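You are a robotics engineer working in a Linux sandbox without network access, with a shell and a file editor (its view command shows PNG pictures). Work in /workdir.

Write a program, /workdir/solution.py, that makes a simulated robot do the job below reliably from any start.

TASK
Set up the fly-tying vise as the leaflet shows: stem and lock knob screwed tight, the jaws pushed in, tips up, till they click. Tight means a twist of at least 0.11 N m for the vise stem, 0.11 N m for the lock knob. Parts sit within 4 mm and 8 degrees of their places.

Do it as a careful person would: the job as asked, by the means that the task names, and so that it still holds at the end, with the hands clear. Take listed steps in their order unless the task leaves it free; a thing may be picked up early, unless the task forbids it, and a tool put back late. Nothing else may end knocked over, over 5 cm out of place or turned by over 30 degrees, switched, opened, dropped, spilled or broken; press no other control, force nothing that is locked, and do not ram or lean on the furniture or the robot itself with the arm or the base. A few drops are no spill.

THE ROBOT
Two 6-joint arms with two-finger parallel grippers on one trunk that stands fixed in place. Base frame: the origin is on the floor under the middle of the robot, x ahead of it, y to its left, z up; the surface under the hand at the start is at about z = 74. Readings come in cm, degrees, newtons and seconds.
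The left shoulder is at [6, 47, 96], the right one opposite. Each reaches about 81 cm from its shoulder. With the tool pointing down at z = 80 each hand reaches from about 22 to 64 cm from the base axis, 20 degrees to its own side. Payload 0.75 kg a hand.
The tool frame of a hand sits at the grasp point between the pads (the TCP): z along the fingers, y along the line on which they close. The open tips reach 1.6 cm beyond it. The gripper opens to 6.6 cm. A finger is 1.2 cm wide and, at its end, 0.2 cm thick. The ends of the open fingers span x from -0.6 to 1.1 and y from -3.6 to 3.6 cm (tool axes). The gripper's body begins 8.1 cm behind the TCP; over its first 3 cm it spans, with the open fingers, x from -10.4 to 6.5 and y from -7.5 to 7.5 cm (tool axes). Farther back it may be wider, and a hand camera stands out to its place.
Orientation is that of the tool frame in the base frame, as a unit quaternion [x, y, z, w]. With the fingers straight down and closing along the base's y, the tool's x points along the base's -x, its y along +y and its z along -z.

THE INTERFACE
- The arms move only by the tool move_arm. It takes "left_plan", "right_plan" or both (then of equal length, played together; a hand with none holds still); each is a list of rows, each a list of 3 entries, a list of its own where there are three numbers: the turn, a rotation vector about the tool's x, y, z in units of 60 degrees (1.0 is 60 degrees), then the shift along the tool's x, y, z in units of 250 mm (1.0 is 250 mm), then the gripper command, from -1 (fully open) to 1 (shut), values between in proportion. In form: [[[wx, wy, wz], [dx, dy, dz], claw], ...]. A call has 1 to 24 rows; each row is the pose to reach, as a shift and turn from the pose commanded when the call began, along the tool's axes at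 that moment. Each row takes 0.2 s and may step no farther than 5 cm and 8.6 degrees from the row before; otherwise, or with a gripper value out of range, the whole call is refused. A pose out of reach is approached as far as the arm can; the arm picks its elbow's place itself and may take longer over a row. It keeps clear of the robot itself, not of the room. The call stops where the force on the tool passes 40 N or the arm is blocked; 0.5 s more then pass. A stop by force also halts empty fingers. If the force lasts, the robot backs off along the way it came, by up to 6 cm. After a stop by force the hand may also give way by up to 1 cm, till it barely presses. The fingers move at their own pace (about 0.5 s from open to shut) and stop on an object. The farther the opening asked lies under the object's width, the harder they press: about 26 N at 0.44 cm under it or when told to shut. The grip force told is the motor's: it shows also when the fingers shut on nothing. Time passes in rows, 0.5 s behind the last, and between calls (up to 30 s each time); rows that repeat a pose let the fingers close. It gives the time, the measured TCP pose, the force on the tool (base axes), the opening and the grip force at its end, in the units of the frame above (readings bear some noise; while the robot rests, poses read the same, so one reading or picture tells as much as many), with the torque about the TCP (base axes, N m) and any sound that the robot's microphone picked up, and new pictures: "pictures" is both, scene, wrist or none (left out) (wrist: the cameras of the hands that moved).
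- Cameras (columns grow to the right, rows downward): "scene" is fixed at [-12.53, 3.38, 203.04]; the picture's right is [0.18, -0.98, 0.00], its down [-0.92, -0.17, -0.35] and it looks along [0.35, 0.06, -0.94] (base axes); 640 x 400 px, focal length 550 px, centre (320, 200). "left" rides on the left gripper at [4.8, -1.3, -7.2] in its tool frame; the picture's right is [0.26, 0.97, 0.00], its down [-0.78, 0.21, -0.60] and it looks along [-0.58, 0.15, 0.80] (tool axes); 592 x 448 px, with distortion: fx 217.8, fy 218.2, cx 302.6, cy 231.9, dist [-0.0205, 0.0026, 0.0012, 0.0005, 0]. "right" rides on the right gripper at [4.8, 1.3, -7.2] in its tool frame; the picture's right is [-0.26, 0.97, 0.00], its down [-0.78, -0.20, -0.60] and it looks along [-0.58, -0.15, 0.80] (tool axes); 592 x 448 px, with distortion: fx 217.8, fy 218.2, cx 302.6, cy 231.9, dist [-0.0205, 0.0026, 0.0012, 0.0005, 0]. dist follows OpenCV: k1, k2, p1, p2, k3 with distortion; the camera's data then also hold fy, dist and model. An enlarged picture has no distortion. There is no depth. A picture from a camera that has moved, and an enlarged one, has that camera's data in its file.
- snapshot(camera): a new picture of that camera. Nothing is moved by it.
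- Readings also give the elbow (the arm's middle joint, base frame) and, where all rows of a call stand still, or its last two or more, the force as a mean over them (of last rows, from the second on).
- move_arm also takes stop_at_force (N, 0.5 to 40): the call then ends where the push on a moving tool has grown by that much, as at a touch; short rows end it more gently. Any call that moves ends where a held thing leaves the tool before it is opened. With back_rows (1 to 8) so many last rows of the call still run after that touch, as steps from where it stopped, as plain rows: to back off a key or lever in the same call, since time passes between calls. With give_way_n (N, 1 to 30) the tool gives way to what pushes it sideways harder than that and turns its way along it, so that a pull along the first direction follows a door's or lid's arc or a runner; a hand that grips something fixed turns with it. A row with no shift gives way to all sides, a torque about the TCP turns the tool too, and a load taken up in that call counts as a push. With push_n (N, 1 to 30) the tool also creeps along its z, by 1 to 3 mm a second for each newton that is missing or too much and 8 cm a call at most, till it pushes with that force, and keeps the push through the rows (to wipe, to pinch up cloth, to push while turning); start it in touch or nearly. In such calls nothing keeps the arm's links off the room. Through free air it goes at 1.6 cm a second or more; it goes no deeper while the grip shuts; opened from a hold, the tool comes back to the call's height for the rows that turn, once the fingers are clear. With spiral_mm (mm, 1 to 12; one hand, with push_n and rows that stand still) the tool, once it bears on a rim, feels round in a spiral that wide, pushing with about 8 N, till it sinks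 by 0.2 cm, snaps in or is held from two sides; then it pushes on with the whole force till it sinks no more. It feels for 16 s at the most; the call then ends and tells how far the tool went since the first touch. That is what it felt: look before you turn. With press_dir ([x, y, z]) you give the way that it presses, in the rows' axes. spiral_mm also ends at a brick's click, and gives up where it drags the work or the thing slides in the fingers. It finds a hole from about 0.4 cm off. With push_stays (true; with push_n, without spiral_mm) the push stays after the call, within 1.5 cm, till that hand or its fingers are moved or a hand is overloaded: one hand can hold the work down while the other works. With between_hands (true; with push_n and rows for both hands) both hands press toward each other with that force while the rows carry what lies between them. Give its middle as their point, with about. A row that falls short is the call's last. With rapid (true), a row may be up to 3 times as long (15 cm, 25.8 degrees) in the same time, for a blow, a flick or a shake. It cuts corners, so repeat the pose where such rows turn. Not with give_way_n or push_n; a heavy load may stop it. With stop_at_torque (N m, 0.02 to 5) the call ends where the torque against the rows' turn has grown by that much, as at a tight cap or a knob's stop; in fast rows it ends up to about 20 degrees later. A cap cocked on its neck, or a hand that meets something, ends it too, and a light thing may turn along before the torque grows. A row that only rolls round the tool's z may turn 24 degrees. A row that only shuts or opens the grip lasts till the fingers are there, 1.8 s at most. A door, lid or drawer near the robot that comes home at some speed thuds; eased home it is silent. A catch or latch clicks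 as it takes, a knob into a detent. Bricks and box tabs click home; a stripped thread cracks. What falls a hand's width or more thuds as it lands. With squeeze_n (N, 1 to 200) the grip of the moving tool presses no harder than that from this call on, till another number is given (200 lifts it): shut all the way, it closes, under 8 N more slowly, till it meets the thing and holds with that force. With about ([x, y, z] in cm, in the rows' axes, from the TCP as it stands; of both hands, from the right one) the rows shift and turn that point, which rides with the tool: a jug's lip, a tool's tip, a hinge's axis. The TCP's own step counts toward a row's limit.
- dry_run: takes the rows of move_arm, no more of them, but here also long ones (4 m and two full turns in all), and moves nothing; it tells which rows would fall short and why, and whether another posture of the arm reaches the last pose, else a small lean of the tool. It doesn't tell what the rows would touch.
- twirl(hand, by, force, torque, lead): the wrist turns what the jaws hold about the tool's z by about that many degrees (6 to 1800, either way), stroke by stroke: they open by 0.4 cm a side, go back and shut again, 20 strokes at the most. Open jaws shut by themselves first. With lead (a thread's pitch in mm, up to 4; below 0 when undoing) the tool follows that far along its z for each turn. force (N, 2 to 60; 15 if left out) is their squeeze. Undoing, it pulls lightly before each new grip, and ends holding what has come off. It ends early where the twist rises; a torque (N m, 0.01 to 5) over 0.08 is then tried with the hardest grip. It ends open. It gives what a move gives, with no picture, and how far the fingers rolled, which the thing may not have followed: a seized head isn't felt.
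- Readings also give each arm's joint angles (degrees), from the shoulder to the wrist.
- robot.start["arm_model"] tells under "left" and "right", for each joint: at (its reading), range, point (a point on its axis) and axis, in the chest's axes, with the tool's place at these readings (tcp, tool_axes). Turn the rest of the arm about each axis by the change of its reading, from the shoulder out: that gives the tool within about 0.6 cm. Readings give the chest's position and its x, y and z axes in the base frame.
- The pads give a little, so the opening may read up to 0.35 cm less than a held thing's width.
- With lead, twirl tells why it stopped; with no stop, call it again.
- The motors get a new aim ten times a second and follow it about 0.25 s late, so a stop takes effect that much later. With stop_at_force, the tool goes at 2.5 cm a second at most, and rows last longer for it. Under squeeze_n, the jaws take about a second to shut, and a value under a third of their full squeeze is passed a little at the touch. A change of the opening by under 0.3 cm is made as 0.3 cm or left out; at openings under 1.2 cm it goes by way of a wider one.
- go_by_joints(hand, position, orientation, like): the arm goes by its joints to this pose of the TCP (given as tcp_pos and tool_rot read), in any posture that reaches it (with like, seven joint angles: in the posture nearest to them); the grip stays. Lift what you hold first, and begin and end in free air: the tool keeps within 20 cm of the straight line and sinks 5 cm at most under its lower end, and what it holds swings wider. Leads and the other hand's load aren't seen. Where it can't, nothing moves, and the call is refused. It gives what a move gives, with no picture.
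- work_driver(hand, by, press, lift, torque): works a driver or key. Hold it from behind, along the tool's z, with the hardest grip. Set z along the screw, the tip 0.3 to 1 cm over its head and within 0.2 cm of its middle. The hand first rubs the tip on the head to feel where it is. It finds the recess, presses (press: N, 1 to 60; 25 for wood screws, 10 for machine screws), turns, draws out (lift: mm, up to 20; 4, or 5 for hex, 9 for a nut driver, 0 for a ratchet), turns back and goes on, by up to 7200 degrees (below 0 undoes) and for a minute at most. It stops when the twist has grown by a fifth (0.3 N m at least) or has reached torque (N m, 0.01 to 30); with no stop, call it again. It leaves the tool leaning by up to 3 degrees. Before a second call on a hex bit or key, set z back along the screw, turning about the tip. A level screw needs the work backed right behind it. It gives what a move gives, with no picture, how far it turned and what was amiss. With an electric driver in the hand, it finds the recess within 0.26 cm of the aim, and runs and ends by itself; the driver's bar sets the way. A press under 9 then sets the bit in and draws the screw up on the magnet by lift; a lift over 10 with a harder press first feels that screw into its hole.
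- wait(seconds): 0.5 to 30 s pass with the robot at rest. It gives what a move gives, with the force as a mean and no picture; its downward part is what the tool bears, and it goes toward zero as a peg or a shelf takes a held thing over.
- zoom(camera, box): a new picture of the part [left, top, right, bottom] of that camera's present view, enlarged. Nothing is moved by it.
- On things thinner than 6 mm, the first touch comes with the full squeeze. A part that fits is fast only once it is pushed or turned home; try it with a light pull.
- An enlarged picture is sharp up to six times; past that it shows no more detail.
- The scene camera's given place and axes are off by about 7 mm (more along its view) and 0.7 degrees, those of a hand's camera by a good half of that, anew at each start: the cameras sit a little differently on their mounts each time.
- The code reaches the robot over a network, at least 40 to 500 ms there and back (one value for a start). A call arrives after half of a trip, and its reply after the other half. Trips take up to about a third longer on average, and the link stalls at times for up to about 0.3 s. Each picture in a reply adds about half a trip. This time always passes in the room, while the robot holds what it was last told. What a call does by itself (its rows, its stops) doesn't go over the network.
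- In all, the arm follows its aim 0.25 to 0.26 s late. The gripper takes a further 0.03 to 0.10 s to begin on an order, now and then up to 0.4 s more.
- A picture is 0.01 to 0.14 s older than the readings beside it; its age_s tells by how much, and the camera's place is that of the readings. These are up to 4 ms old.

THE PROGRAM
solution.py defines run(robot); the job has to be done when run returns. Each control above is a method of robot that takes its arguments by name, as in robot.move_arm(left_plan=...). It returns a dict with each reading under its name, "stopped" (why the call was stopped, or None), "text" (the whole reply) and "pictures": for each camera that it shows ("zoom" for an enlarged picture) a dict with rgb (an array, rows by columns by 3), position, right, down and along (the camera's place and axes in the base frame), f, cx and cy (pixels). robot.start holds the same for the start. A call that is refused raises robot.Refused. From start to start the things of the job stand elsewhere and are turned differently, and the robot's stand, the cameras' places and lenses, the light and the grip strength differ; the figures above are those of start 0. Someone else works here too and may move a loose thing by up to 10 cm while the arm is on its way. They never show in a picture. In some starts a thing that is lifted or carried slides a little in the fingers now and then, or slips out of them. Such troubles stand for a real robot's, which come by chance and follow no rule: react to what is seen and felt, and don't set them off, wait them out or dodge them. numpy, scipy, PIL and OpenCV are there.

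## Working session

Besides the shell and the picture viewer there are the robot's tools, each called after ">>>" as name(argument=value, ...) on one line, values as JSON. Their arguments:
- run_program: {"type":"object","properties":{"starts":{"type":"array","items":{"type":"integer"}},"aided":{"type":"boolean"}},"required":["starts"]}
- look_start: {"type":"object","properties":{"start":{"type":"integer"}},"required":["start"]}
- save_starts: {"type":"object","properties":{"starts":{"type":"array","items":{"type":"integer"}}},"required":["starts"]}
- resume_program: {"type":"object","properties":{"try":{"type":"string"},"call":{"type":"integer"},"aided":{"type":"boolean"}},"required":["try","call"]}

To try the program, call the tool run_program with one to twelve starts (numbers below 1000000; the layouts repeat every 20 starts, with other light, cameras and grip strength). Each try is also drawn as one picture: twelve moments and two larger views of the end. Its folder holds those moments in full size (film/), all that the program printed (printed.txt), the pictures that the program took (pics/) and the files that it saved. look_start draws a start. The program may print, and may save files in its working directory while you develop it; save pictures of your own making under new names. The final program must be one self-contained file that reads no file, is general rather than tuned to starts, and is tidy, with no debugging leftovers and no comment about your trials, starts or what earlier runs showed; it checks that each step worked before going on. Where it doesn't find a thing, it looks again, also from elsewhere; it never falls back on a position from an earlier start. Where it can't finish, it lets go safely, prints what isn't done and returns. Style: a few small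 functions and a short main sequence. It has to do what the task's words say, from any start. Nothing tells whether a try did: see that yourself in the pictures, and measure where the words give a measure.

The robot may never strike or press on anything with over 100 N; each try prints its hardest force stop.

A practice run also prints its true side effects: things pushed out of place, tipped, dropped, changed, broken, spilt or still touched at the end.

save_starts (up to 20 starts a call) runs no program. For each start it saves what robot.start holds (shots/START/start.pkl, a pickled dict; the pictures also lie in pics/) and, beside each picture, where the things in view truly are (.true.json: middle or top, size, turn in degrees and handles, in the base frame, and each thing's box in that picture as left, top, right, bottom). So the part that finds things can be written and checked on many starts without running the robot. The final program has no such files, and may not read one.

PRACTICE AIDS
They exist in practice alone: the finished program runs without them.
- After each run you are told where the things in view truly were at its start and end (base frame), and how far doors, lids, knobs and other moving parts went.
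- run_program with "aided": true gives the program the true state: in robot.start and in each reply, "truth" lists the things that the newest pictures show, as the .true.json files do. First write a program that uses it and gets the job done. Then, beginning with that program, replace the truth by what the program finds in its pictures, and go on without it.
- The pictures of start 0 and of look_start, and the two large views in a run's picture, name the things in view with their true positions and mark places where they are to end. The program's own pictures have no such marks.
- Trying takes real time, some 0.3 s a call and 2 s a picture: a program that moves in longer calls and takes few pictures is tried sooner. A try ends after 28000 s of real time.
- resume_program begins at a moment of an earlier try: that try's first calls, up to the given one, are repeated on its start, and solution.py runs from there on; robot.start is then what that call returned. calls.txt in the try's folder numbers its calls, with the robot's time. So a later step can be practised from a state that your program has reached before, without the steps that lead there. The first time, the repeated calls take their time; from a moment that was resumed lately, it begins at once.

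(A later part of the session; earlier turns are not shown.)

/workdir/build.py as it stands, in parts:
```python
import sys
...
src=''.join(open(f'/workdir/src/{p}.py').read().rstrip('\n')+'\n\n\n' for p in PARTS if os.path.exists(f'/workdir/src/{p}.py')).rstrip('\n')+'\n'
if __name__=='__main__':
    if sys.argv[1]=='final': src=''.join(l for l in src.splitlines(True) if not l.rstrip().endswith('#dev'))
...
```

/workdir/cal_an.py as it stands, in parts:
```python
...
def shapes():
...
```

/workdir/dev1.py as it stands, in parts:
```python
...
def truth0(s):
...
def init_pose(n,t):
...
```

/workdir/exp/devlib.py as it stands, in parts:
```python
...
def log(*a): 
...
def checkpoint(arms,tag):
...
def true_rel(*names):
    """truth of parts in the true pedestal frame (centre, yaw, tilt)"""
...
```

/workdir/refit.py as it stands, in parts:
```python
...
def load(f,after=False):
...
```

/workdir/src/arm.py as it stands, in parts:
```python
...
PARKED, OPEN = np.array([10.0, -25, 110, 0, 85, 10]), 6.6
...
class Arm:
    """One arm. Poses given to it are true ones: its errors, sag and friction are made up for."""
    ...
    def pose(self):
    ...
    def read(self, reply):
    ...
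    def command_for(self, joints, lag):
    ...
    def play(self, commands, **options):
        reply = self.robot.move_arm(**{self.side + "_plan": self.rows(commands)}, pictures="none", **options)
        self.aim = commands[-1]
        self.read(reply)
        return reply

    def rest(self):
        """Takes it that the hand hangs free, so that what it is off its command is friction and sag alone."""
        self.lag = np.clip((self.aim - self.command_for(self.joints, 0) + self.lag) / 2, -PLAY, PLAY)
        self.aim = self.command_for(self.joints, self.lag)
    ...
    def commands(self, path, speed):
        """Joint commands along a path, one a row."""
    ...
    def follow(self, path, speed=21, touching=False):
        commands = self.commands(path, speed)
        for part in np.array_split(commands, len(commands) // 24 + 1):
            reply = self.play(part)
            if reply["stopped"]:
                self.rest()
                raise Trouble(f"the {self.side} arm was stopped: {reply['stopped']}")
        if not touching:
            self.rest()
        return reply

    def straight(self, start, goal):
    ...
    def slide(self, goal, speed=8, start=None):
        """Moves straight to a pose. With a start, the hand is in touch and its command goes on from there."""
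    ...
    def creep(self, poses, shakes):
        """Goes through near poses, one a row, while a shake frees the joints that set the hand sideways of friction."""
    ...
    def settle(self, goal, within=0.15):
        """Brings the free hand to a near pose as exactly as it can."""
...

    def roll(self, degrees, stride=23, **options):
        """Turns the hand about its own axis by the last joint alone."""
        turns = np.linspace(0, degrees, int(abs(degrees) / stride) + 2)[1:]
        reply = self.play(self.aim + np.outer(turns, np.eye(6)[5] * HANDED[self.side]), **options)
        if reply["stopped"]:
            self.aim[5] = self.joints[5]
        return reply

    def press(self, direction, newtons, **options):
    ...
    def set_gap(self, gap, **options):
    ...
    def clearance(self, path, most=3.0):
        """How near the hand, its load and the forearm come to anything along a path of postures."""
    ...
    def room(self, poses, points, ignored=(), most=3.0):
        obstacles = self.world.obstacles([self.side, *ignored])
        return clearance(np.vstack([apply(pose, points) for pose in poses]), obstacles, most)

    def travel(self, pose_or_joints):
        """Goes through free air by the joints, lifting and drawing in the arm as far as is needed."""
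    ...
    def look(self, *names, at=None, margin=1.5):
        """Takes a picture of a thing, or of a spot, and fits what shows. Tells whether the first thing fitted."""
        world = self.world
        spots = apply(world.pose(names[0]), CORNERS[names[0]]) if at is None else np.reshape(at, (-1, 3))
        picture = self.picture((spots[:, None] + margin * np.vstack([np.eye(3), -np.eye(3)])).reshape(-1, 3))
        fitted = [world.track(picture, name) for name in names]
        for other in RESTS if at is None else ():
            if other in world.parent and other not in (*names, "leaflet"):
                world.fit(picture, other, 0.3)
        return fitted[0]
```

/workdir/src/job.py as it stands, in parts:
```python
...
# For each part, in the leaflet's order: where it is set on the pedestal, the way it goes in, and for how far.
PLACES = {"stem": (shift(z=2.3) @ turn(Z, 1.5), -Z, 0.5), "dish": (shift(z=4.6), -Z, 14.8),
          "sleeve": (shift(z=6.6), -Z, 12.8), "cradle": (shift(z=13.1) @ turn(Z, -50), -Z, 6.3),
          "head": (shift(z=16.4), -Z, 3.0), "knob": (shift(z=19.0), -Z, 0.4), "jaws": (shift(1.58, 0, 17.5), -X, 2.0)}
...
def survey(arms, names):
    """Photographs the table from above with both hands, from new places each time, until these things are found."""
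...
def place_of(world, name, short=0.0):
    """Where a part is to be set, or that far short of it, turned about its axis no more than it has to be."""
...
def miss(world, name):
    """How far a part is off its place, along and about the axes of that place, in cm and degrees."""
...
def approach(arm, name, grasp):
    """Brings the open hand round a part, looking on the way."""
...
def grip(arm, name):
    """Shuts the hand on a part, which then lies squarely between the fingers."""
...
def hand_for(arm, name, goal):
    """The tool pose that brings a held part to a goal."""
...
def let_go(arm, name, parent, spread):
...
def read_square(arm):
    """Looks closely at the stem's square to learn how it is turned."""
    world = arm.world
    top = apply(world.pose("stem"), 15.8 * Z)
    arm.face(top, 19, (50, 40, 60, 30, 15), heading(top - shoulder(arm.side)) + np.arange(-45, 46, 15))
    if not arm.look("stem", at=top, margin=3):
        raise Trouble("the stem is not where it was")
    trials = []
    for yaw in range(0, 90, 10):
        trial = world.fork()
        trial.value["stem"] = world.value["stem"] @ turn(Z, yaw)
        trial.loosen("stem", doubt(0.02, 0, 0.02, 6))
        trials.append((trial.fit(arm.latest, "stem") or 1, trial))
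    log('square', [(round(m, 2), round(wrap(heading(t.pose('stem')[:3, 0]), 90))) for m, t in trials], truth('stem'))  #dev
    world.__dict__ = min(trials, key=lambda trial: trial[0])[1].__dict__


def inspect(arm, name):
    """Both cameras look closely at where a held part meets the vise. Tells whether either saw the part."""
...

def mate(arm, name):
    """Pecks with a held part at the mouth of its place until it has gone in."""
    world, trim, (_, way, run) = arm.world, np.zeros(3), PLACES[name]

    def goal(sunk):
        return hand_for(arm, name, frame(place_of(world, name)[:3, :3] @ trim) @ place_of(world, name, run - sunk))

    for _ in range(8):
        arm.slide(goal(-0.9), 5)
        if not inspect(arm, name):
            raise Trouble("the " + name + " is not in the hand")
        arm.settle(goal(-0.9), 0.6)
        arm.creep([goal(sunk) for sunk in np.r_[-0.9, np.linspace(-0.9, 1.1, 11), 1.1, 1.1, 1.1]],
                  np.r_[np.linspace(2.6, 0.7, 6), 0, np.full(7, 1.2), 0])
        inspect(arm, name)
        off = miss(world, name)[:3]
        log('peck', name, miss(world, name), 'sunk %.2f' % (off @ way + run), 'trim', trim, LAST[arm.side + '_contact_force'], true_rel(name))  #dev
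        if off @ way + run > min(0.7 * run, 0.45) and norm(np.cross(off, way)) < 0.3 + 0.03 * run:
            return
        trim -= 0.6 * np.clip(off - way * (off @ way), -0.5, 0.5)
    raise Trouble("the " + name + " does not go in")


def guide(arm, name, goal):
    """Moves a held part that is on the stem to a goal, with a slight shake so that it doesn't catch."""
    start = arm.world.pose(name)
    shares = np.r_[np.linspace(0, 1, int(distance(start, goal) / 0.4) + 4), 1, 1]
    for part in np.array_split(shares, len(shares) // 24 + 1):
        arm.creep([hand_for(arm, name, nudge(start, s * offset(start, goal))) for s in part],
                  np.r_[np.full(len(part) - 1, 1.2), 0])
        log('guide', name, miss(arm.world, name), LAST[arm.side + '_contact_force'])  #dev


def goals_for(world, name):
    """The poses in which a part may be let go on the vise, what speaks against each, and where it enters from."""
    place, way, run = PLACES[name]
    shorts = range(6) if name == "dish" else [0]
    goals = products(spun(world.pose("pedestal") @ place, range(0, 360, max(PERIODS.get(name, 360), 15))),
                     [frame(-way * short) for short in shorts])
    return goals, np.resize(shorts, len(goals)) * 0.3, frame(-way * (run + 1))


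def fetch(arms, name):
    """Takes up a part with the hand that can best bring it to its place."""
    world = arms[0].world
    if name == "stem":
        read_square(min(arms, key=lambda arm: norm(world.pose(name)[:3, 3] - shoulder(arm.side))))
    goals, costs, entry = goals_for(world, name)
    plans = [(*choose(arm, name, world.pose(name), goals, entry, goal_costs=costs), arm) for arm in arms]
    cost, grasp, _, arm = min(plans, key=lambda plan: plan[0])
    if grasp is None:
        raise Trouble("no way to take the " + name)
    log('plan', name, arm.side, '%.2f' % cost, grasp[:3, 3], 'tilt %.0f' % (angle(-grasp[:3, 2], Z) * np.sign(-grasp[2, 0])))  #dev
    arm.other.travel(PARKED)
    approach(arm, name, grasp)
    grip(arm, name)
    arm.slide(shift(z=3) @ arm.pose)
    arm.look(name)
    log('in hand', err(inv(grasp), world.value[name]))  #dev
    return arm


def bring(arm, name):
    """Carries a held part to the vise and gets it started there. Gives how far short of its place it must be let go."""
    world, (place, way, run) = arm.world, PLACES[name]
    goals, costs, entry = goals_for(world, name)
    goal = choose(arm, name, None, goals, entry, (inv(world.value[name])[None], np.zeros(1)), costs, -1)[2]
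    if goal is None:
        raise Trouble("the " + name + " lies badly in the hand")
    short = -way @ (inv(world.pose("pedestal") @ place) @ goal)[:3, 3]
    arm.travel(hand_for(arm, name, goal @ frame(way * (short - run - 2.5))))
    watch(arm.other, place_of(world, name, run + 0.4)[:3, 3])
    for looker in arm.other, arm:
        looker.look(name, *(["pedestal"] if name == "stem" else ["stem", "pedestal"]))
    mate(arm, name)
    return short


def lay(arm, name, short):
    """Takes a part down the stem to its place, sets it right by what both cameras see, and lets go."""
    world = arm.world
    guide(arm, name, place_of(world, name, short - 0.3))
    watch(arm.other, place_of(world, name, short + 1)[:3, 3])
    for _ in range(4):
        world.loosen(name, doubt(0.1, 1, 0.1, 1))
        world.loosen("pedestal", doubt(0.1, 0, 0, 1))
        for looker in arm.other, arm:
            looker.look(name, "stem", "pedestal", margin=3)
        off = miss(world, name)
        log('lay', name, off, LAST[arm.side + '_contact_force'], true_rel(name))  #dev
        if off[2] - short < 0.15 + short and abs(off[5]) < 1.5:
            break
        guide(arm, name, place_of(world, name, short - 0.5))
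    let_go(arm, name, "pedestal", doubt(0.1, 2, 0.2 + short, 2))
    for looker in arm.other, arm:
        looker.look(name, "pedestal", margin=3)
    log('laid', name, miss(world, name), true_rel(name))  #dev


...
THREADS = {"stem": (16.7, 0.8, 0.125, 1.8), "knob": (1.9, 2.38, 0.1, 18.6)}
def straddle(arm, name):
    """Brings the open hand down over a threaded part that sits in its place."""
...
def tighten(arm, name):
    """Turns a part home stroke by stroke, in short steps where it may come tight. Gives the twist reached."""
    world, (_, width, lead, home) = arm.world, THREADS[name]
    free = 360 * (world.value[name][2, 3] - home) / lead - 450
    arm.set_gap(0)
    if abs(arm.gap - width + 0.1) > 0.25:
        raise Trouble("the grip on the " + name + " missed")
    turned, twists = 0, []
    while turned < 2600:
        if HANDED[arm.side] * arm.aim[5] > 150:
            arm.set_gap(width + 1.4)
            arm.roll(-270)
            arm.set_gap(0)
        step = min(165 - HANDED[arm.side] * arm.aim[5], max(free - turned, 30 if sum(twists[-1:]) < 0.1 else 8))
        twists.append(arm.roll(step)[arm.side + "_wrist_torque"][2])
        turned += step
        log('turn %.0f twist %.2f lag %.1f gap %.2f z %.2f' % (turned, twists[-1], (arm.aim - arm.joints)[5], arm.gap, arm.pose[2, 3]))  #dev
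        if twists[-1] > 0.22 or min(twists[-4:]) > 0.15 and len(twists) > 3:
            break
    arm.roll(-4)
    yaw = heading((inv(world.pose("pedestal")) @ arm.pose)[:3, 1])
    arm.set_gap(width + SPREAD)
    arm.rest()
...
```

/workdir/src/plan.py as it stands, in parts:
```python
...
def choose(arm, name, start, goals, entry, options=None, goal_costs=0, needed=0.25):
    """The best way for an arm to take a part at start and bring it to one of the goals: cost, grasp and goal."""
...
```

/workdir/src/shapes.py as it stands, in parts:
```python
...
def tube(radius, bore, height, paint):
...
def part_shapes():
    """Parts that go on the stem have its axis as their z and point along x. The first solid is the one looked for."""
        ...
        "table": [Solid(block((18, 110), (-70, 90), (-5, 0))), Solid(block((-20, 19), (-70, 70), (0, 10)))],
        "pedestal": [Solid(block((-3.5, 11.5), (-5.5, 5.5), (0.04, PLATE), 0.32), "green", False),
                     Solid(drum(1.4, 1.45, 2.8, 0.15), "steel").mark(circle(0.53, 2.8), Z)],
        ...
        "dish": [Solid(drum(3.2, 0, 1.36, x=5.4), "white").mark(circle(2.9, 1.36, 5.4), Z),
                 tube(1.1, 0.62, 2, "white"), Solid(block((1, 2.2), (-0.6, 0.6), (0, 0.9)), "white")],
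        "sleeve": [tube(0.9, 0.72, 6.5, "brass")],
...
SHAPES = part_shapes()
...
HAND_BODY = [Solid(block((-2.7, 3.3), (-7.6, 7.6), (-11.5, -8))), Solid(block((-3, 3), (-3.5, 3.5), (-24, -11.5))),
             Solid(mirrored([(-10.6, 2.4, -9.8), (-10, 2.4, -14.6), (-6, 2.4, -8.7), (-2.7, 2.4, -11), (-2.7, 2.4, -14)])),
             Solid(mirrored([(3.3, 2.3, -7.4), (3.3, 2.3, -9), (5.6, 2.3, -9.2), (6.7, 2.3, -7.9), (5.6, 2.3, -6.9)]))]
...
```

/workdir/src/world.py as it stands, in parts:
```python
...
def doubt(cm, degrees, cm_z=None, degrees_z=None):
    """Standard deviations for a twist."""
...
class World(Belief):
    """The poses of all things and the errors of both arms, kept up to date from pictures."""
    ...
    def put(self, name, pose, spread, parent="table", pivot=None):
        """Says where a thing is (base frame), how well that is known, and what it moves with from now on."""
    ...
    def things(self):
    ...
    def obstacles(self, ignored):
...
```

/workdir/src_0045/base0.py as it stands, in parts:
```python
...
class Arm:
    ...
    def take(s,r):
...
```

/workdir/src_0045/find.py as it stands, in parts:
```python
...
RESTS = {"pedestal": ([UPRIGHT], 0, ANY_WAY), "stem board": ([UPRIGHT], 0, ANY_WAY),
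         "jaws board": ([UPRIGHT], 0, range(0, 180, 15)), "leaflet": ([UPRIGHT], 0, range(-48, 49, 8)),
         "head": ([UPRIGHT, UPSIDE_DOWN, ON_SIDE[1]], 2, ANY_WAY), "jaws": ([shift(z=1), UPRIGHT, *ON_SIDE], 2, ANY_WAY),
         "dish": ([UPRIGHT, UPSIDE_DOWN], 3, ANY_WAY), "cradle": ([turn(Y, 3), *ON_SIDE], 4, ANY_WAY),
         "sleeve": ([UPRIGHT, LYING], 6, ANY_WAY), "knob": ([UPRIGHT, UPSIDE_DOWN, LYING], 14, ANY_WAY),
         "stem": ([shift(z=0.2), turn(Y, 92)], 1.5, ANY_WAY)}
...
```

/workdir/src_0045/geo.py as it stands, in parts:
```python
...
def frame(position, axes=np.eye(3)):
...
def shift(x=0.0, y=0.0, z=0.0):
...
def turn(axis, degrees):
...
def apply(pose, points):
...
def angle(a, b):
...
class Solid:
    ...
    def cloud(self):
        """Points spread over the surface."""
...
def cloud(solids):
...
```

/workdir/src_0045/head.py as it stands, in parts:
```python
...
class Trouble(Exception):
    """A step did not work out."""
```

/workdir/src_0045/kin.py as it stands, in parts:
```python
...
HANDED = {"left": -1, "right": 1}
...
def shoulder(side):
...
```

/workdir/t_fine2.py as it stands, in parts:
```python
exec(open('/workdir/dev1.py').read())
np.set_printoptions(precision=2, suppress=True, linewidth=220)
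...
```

View /workdir/v/a.png

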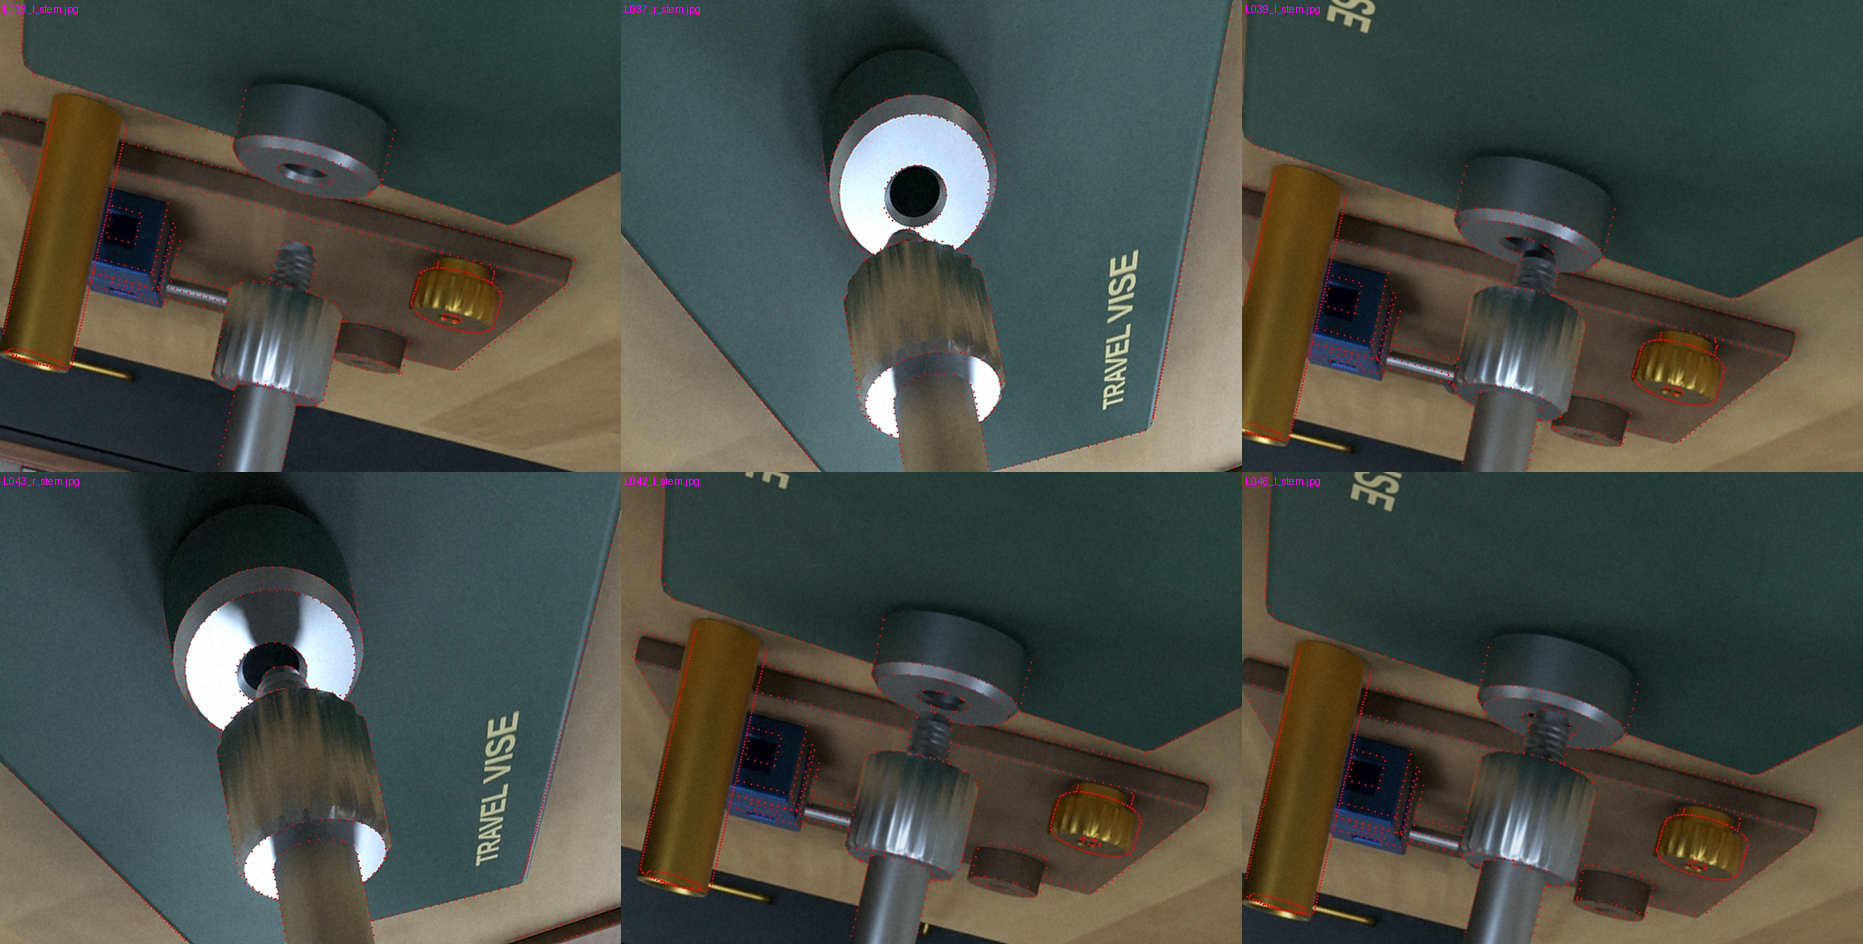

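```bash
cd /workdir && python3 - <<'EOF'
p='src/arm.py'; s=open(p).read()
s=s.replace("""        self.aim = commands[-1]
        self.read(reply)
        return reply
""","""        self.read(reply)
        self.aim = np.copy(self.joints if reply["stopped"] else commands[-1])
        if reply["stopped"] and "stop_at_force" not in options:
            raise Trouble(f"the {self.side} arm was stopped: {reply['stopped']}")
        return reply
""")
s=s.replace("""            reply = self.play(part)
            if reply["stopped"]:
                self.rest()
                raise Trouble(f"the {self.side} arm was stopped: {reply['stopped']}")
        if not touching:
            self.rest()
        return reply
""","""            self.play(part)
        if not touching:
            self.rest()
""")
s=s.replace("""    def roll(self, degrees, stride=23, **options):
        \"\"\"Turns the hand about its own axis by the last joint alone.\"\"\"
        turns = np.linspace(0, degrees, int(abs(degrees) / stride) + 2)[1:]
        reply = self.play(self.aim + np.outer(turns, np.eye(6)[5] * HANDED[self.side]), **options)
        if reply["stopped"]:
            self.aim[5] = self.joints[5]
        return reply
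""","""    def roll(self, degrees):
        \"\"\"Turns the hand about its own axis by the last joint alone. Gives the twist then felt about the upright.\"\"\"
        turns = np.linspace(0, degrees, int(abs(degrees) / 23) + 2)[1:]
        return self.play(self.aim + np.outer(turns, np.eye(6)[5] * HANDED[self.side]))[self.side + "_wrist_torque"][2]

    def hold(self, joints, share=1.0):
        \"\"\"Moves the command by a share of what the arm is off a posture, except for the last joint.\"\"\"
        self.play((self.aim + share * (joints - self.joints) * (np.arange(6) < 5))[None])
""")
s=s.replace("""        obstacles = self.world.obstacles([self.side, *ignored])
        return clearance(np.vstack([apply(pose, points) for pose in poses]), obstacles, most)
""","""        world = self.world
        most = clearance(np.vstack([apply(pose, points) for pose in poses]), world.obstacles([self.side, *ignored]), most)
        for thin in {"stem", "cradle"}.intersection(world.things()).difference(ignored):
            most = clearance(apply(world.pose(thin), cloud(SHAPES[thin])), [(pose, HAND_BODY) for pose in poses], most)
        return most
""")
open(p,'w').write(s)
p='src/job.py'; s=open(p).read()
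a=s.index('def mate('); b=s.index('def guide(')
s=s[:a]+'''def mate(arm, name):
    """Pecks with a held part at the mouth of its place until it has gone in."""
    world, trim, (_, way, run) = arm.world, np.zeros(3), PLACES[name]

    def goal(sunk):
        return hand_for(arm, name, frame(place_of(world, name)[:3, :3] @ trim) @ place_of(world, name, run - sunk))

    def push(depths, shakes):
        arm.creep([goal(depth) for depth in depths], shakes)
        inspect(arm, name)
        off = miss(world, name)[:3]
        log('peck', name, miss(world, name), 'sunk %.2f' % (off @ way + run), 'trim', trim, LAST[arm.side + '_contact_force'], true_rel(name))  #dev
        return off @ way + run, off - way * (off @ way)

    for _ in range(8):
        arm.slide(goal(-0.9), 5)
        if not inspect(arm, name):
            raise Trouble("the " + name + " is not in the hand")
        arm.settle(goal(-0.9), 0.6)
        sunk, aside = push(np.r_[-0.9, np.linspace(-0.9, 0.8, 11), 0.8, 0.8], np.r_[np.linspace(2.6, 0.7, 6), 0, [1.2] * 6, 0])
        enough = min(0.7 * run, 0.45)
        if sunk < enough and norm(aside) < 0.3:
            sunk, aside = push([0.9, 1, 1.1, 1.2, 1.3, 1.3, 1.3, 1.3], [2] * 7 + [0])
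        if sunk > enough and norm(aside) < 0.3 + 0.03 * run:
            return
        trim -= 0.25 * np.clip(aside, -0.4, 0.4)
    raise Trouble("the " + name + " does not go in")


'''+s[b:]
s=s.replace('shorts = range(6) if name == "dish" else [0]','shorts = np.array([0, 3, 5, 7] if name == "dish" else [0])')
s=s.replace("np.resize(shorts, len(goals)) * 0.3,","np.resize(0.6 * np.sqrt(shorts), len(goals)),")
a=s.index('def fetch('); b=s.index('def bring(')
s=s[:a]+'''def take(arms, name, goals, costs, entry):
    """Grips a part with the hand that can best bring it to one of the goals. Gives that arm."""
    plans = [(*choose(arm, name, arm.world.pose(name), goals, entry, goal_costs=costs), arm) for arm in arms]
    cost, grasp, _, arm = min(plans, key=lambda plan: plan[0])
    if grasp is None:
        raise Trouble("no way to take the " + name)
    log('plan', name, arm.side, '%.2f' % cost, grasp[:3, 3], 'tilt %.0f' % (angle(-grasp[:3, 2], Z) * np.sign(-grasp[2, 0])))  #dev
    arm.other.travel(PARKED)
    approach(arm, name, grasp)
    grip(arm, name)
    return arm


def fetch(arms, name):
    """Takes up a part for the vise."""
    world = arms[0].world
    if name == "stem":
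        read_square(min(arms, key=lambda arm: norm(world.pose(name)[:3, 3] - shoulder(arm.side))))
    arm = take(arms, name, *goals_for(world, name))
    arm.slide(shift(z=3) @ arm.pose)
    arm.look(name)
    return arm


'''+s[b:]
s=s.replace("""        if off[2] - short < 0.15 + short and abs(off[5]) < 1.5:""","""        if short or off[2] < 0.15 and abs(off[5]) < 1.5:""")
s=s.replace("""    turned, twists = 0, []
""","""    turned, twists, posture = 0, [], arm.joints
    arm.play(arm.command_for(posture, 0)[None])
""")
s=s.replace("""            arm.roll(-270)
            arm.set_gap(0)
""","""            arm.aim[:5] += 0.7 * (posture - arm.joints)[:5] * 0
            arm.roll(-270)
            arm.hold(posture, 0.7)
            arm.set_gap(0)
""").replace("            arm.aim[:5] += 0.7 * (posture - arm.joints)[:5] * 0\n","")
s=s.replace('twists.append(arm.roll(step)[arm.side + "_wrist_torque"][2])','twists.append(arm.roll(step))')
s=s.replace("[(round(m, 2), round","[(round(float(m), 2), round")
s=s.replace("turn(Z, 1.5)","turn(Z, -1)")
open(p,'w').write(s)
p='src/shapes.py'; s=open(p).read()
s=s.replace("tube(1.1, 0.62, 2","tube(1.1, 0.72, 2")
open(p,'w').write(s)
EOF
cat > exp/all1.py <<'EOF'
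def steps(arms,names):
    L,R=arms; W=L.world
    for name in names:
        arm=fetch(arms,name); checkpoint(arms,name+'_held')
        short=bring(arm,name); checkpoint(arms,name+'_in')
        if name in THREADS:
            arm.rest(); arm.slide(arm.pose); let_go(arm,name,'pedestal',doubt(0.05,1,0.1,4)); arm.travel(PARKED); arm.other.travel(PARKED)
            straddle(L,name); checkpoint(arms,name+'_straddled'); tighten(L,name)
        else:
            lay(arm,name,short)
            for k in range(2):
                off=miss(W,name)
                if off[2]>0.25 or abs(off[5])>3:
                    checkpoint(arms,name+'_amiss%d'%k)
                    lay(take(arms,name,place_of(W,name)[None],0,np.eye(4)),name,0)
        checkpoint(arms,name)
def run(robot):
    arms=setup(robot)
    survey(arms,list(RESTS)); checkpoint(arms,'survey')
    steps(arms,list(PLACES)[:-1])
EOF
cat > t_plan.py <<'EOF'
exec(open('/workdir/dev1.py').read())
class R: pass
def setup(s):
    r=R(); r.start=pickle.load(open(f'/workdir/shots/{s}/start.pkl','rb')); W=World(); A={h:Arm(r,W,h) for h in HANDED}; A['left'].other,A['right'].other=A['right'],A['left']
    for n,t in truth0(s).items():
        if n: W.put(n,init_pose(n,t),doubt(.1,1))
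    return W,A
def fmt(h,c,g): return '-' if g is None else '%s%.1f t%.0f'%(h[0],c,angle(-g[:3,2],Z)*np.sign(-g[2,0]+1e-9))
if __name__=='__main__':
  for s in map(int,sys.argv[1:]):
    W,A=setup(s); P=W.pose('pedestal'); out=[]; t0=time.time()
    for n,(pl,way,run) in PLACES.items():
        goals,gc,entry=goals_for(W,n); res=[]
        for h in HANDED:
            c,g,goal=choose(A[h],n,W.pose(n),goals,entry,goal_costs=gc)
            res.append(fmt(h,c,g)+(' +%.0f'%(goal[2,3]-(P@pl)[2,3]) if n=='dish' and g is not None else ''))
        if n=='dish': res+=['again '+fmt(h,*choose(A[h],n,P@pl@shift(z=6),(P@pl)[None],np.eye(4))[:2]) for h in HANDED]
        out.append(n+' '+'/'.join(res)); W.put(n,P@(pl if n!='stem' else shift(z=1.8)),doubt(.1,1))
    print(s,'rL %.0f rR %.0f'%tuple(norm((P[:3,3]-shoulder(h))[:2]) for h in HANDED),' | '.join(out),'%.0fs'%(time.time()-t0),flush=True)
EOF
export OMP_NUM_THREADS=1 OPENBLAS_NUM_THREADS=1; timeout 300 python3 t_plan.py 0 1 2 3 4 5 6 7 8 9 10 11 12 13 14 15 16 17 18 19 | cut -d'|' -f1-4; python3 build.py dev exp/all1.py 1500
```

```text
0 rL 50 rR 74 stem l1.2 t34/r2.3 t66 | dish l1.7 t-50 +0/-/again l0.8 t50/again - | sleeve -/- | cradle l0.6 t-12/- 
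1 rL 50 rR 66 stem l2.1 t50/r1.2 t34 | dish l1.3 t-42 +0/-/again l0.7 t50/again r1.2 t58 | sleeve l0.8 t34/r1.1 t34 | cradle l0.9 t-12/- 
2 rL 54 rR 62 stem -/r1.0 t34 | dish l1.8 t-42 +0/-/again l0.6 t50/again r1.0 t50 | sleeve -/r1.7 t75 | cradle l1.0 t-12/- 
3 rL 50 rR 74 stem l2.1 t50/r2.0 t50 | dish l1.5 t-42 +0/-/again l0.4 t50/again r3.2 t50 | sleeve l1.8 t90/r2.2 t75 | cradle l0.6 t-12/- 
4 rL 52 rR 61 stem -/r1.0 t34 | dish l2.3 t12 +5/-/again l0.5 t50/again r1.0 t50 | sleeve -/- | cradle l1.0 t-12/- 
5 rL 56 rR 73 stem l2.5 t66/r2.0 t58 | dish l1.5 t-42 +0/-/again l0.9 t50/again - | sleeve l1.2 t34/r2.0 t58 | cradle l1.1 t-12/- 
6 rL 52 rR 67 stem l3.5 t66/r1.2 t50 | dish l1.4 t-42 +0/-/again l1.0 t50/again - | sleeve l1.1 t34/r1.1 t42 | cradle l1.0 t-12/- 
7 rL 48 rR 75 stem l1.4 t34/r2.4 t66 | dish l2.5 t-12 +5/-/again l1.1 t50/again - | sleeve l0.9 t42/r2.1 t58 | cradle l0.8 t-12/- 
8 rL 52 rR 59 stem -/r0.9 t50 | dish l1.7 t-42 +0/-/again l0.7 t50/again r0.8 t50 | sleeve l1.6 t42/r0.8 t34 | cradle l0.9 t-12/- 
9 rL 59 rR 76 stem l2.1 t66/r3.1 t58 | dish l1.5 t-50 +0/-/again l0.9 t50/again - | sleeve l1.0 t34/r2.7 t66 | cradle l1.6 t-34/- 
10 rL 59 rR 76 stem l2.5 t66/r2.6 t58 | dish l1.5 t-42 +0/-/again l1.3 t50/again - | sleeve l1.4 t34/r2.4 t66 | cradle l1.4 t24/- 
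11 rL 55 rR 68 stem -/r1.3 t42 | dish l1.7 t-42 +0/-/again l0.9 t50/again r2.0 t50 | sleeve l1.9 t42/r1.3 t42 | cradle l1.0 t12/- 
12 rL 47 rR 69 stem l1.5 t50/r1.4 t42 | dish l1.4 t-42 +0/-/again l0.5 t50/again r1.9 t58 | sleeve l0.9 t34/r1.4 t42 | cradle l0.8 t0/- 
13 rL 40 rR 72 stem l2.2 t50/r1.7 t50 | dish l3.8 t-24 +7/-/again l0.5 t50/again r2.7 t50 | sleeve l0.7 t34/r1.5 t50 | cradle l0.9 t-12/- 
14 rL 53 rR 69 stem l2.6 t66/r1.5 t50 | dish l3.8 t0 +7/-/again l0.5 t50/again r1.7 t58 | sleeve l1.0 t34/r1.5 t42 | cradle l0.5 t-12/- 
15 rL 55 rR 67 stem l2.9 t75/r1.2 t34 | dish l1.7 t-42 +0/-/again l1.4 t50/again r2.4 t58 | sleeve l1.4 t34/r1.1 t42 | cradle l1.2 t-12/- 
16 rL 55 rR 74 stem l2.8 t58/r2.1 t58 | dish l1.4 t-42 +0/-/again l0.8 t50/again - | sleeve l2.0 t66/r1.8 t58 | cradle l1.1 t12/- 
17 rL 41 rR 68 stem l1.3 t34/r1.4 t42 | dish l2.6 t0 +7/-/again l0.8 t50/again r1.8 t50 | sleeve l0.7 t34/r1.5 t42 | cradle l0.9 t-12/- 
18 rL 56 rR 58 stem -/r0.9 t50 | dish l1.7 t-42 +0/-/again l0.6 t50/again r0.7 t50 | sleeve -/r0.8 t34 | cradle l0.9 t12/- 
19 rL 49 rR 69 stem l1.7 t50/r1.5 t50 | dish l1.4 t-42 +0/-/again l0.7 t50/again r1.7 t58 | sleeve l0.7 t34/r1.3 t42 | cradle l1.1 t-12/- 
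```

>>> run_program(starts=[1,19], aided=true)

```text
start 1: the program ran to its end; ended at 181 s after 124 calls; force stops 0; side effects: none; picture: runs/022_start1/film.png
truly, at the start (base frame, cm): vise pedestal middle [40.5, 14.0, 75.4], turned -98.0 degrees; clippings dish middle [37.4, 36.7, 75.8], turned 117.0 degrees; spacer sleeve middle [34.5, 0.9, 77.2], turned -72.0 degrees; bobbin cradle middle [52.6, 26.3, 76.1], turned 100.0 degrees; rotary head middle [37.0, -6.9, 75.9], turned 77.0 degrees; vise stem middle [44.5, -14.8, 83.8], turned -88.0 degrees; lock knob middle [45.1, -1.4, 75.5], turned -99.0 degrees; vise jaws middle [44.2, 41.6, 77.2], turned 77.0 degrees; vise stem board middle [40.3, -9.9, 75.0], turned -88.0 degrees; vise jaws board middle [38.1, 41.6, 74.9], turned -84.0 degrees; leaflet middle [66.6, 13.6, 87.3], turned -90.0 degrees
truly, at the end (base frame, cm): vise pedestal middle [40.4, 14.0, 75.4], turned -98.0 degrees; clippings dish middle [37.5, 36.7, 75.8], turned 115.0 degrees; spacer sleeve middle [34.5, 0.9, 77.2], turned -72.0 degrees; bobbin cradle middle [52.6, 26.3, 76.1], turned 100.0 degrees; rotary head middle [37.0, -6.9, 75.9], turned 87.0 degrees; vise stem middle [39.8, 10.1, 84.6], turned -7.0 degrees; lock knob middle [45.1, -1.5, 75.5], turned -99.0 degrees; vise jaws middle [44.2, 41.6, 77.2], turned 76.0 degrees; vise jaws board middle [38.1, 41.6, 74.9], turned -84.0 degrees; leaflet middle [66.6, 13.6, 87.3], turned -90.0 degrees
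Traceback (most recent call last):
  File "solution.py", line 1464, in run
    try: _run(Logged(robot))
         ~~~~^^^^^^^^^^^^^^^
  File "solution.py", line 1458, in run
    steps(arms,list(PLACES)[:-1])
    ~~~~~^^^^^^^^^^^^^^^^^^^^^^^^
  File "solution.py", line 1442, in steps
    arm=fetch(arms,name); checkpoint(arms,name+'_held')
  File "solution.py", line 1271, in fetch
    arm.slide(shift(z=3) @ arm.pose)
    ~~~~~~~~~^^^^^^^^^^^^^^^^^^^^^^^
  File "solution.py", line 893, in slide
    return self.follow(path, speed, touching=start is not None)
           ~~~~~~~~~~~^^^^^^^^^^^^^^^^^^^^^^^^^^^^^^^^^^^^^^^^^
  File "solution.py", line 878, in follow
    self.play(part)
    ~~~~~~~~~^^^^^^
  File "solution.py", line 851, in play
    raise Trouble(f"the {self.side} arm was stopped: {reply['stopped']}")
<run_path>.Trouble: the left arm was stopped: stopped in row 3 (left hand): the held thing left the tool; the commanded pose is now the measured one
wall 154 cpu 34

start 19: the program ran to its end; ended at 226 s after 122 calls; force stops 0; side effects: none; picture: runs/022_start19/film.png
truly, at the start (base frame, cm): vise pedestal middle [41.1, 16.8, 75.4], turned -89.0 degrees; clippings dish middle [40.3, 41.9, 75.8], turned -105.0 degrees; spacer sleeve middle [29.8, 1.6, 77.2], turned 3.0 degrees; bobbin cradle middle [34.1, 41.8, 77.2], turned -105.0 degrees; rotary head middle [41.2, -1.5, 75.9], turned 59.0 degrees; vise stem middle [45.1, -11.6, 83.8], turned -110.0 degrees; lock knob middle [33.5, -11.4, 75.5], turned -157.0 degrees; vise jaws middle [45.7, 38.0, 77.2], turned 66.0 degrees; vise stem board middle [43.0, -5.5, 75.0], turned -110.0 degrees; vise jaws board middle [40.0, 40.1, 74.9], turned -105.0 degrees; leaflet middle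 [65.9, 25.0, 87.3], turned -88.0 degrees
truly, at the end (base frame, cm): vise pedestal middle [41.1, 16.7, 75.4], turned -90.0 degrees; clippings dish middle [40.3, 41.9, 75.8], turned -105.0 degrees; spacer sleeve middle [29.8, 1.6, 77.2], turned 3.0 degrees; bobbin cradle middle [34.1, 41.8, 77.2], turned -105.0 degrees; rotary head middle [41.1, -1.5, 75.9], turned 70.0 degrees; vise stem middle [41.1, 12.7, 84.6], turned -176.0 degrees; lock knob middle [33.4, -11.4, 75.5], turned -157.0 degrees; vise jaws middle [45.7, 38.0, 77.2], turned 66.0 degrees; vise stem board middle [42.9, -5.6, 75.0], turned -111.0 degrees; leaflet middle [65.9, 25.0, 87.3], turned -88.0 degrees; vise jaws board middle [40.0, 40.1, 74.9], turned -105.0 degrees
Traceback (most recent call last):
  File "solution.py", line 1464, in run
    try: _run(Logged(robot))
         ~~~~^^^^^^^^^^^^^^^
  File "solution.py", line 1458, in run
    steps(arms,list(PLACES)[:-1])
    ~~~~~^^^^^^^^^^^^^^^^^^^^^^^^
  File "solution.py", line 1442, in steps
    arm=fetch(arms,name); checkpoint(arms,name+'_held')
  File "solution.py", line 1270, in fetch
    arm = take(arms, name, *goals_for(world, name))
  File "solution.py", line 1257, in take
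    raise Trouble("no way to take the " + name)
<run_path>.Trouble: no way to take the dish
wall 179 cpu 36
```

```bash
cd /workdir && cat > lg.sh <<'EOF'
#!/bin/sh
# lg.sh RUN [from-pattern]
grep -v '] look ' runs/$1/log.txt | grep -v 'twist -\?0.0[0-9]\|CHECKPOINT.*_\(held\|in\)x\|square \[\|stops so far: [0-9]*, the hardest at [0-9]* N.\]$' | sed -n "/${2:-.}/,\$p" | cut -c1-${W:-230}
EOF
chmod +x lg.sh; ./lg.sh 022_start1; ./lg.sh 022_start19; python3 sheet.py v/a.png 2 0.7 runs/022_start1/L1[12]*dish.jpg  runs/022_start1/film/*1[01]*
```

```text
[18 16s] CHECKPOINT survey
[20 38s] plan stem right 1.20 [-0.04 -0.16  6.61] tilt 34
[27 50s] grip stem 1.12 [-0.34  0.09 -6.54]
[29 52s] CHECKPOINT stem_held
[39 66s] peck stem [ 0.07 -0.02  0.22  3.35 -1.9  -0.83] sunk 0.28 trim [0. 0. 0.] [0.1, 0.1, 4.6]  TRUE ped (40.5 14.0 75.4; -98.0) stem [ 0.28 -0.12 11.3 ] yaw -92 tilt 2
[42 70s] peck stem [ 0.01  0.04  0.05 -0.08 -0.4  -0.03] sunk 0.45 trim [0. 0. 0.] [-3.8, -7.1, 7.1]  TRUE ped (40.5 14.0 75.4; -98.0) stem [ 0.05  0.05 11.1 ] yaw -92 tilt 0
[42 70s] CHECKPOINT stem_in
[58 99s] straddle [ 0.05 -0.   -0.02 -0.04 -0.15 -0.41] [-0.04  0.   -0.12  0.13 -0.01 -0.28]  TRUE ped (40.5 14.0 75.4; -98.0) stem [ 0.05  0.05 11.1 ] yaw -92 tilt 0
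[58 99s] CHECKPOINT stem_straddled
[109 163s] turn 1432 twist 0.20 lag -0.8 gap 0.73 z 92.59
[110 164s] turn 1440 twist 0.24 lag -0.9 gap 0.73 z 92.57
[115 167s] tight stem hand yaw 1.8 [-0.02 -0.    1.55 -0.01  0.17  1.44]  TRUE ped (40.4 14.0 75.4; -98.0) stem [ 0.05  0.05 10.6 ] yaw -89 tilt 0
[115 167s] CHECKPOINT stem
[115 167s] plan dish left 2.63 [ 0.17 -0.1   1.9 ] tilt 0
[123 179s] grip dish 2.08 [-0.06  0.09 -1.74]
[124 181s]    ! move_arm stopped in row 3 (left hand): the held thing left the tool; the commanded pose is now the measured one ['stopped in row 3 (left hand): the held thing left the tool; the commanded pose is now the measured o
[18 24s] CHECKPOINT survey
[20 45s] plan stem right 1.53 [-0.05  0.09  6.67] tilt 58
[27 58s] grip stem 1.11 [-0.05 -0.27 -6.66]
[29 60s] CHECKPOINT stem_held
[41 85s] peck stem [-0.82  0.25  0.37  0.13  0.78  0.88] sunk 0.13 trim [0. 0. 0.] [-1.2, -2.7, 1.1]  TRUE ped (41.1 16.8 75.4; -89.0) stem [ 0.6  -0.14 11.6 ] yaw 87 tilt 1
[47 96s] peck stem [ 0.02 -0.17  0.24  0.43  0.49  0.  ] sunk 0.26 trim [ 0.1  -0.06  0.  ] [-0.1, -3.1, -0.3]  TRUE ped (41.1 16.8 75.4; -89.0) stem [-0.1   0.07 11.5 ] yaw 86 tilt 1
[50 100s] peck stem [ 0.1  -0.08 -0.14  0.32 -0.11  0.15] sunk 0.64 trim [ 0.1  -0.06  0.  ] [-6.1, -10.2, 2.7]  TRUE ped (41.2 16.8 75.4; -89.0) stem [ 0.    0.07 11.1 ] yaw 86 tilt 0
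[50 100s] CHECKPOINT stem_in
[66 138s] straddle [ 0.03 -0.01 -0.02 -0.05  0.07  0.11] [-0.    0.01 -0.1   0.23 -0.08 -2.59]  TRUE ped (41.2 16.8 75.4; -89.0) stem [ 0.    0.07 11.1 ] yaw 86 tilt 0
[66 138s] CHECKPOINT stem_straddled
[104 201s] turn 1210 twist 0.10 lag -0.9 gap 0.70 z 92.52
[116 219s] turn 1428 twist 0.19 lag -0.9 gap 0.70 z 92.57
[117 220s] turn 1436 twist 0.24 lag -1.0 gap 0.70 z 92.56
[122 224s] tight stem hand yaw 3.8 [-0.01 -0.01  1.69 -0.02  0.03  2.99]  TRUE ped (41.1 16.7 75.4; -90.0) stem [ 0.   0.  10.6] yaw 94 tilt 0
[122 224s] CHECKPOINT stem
```

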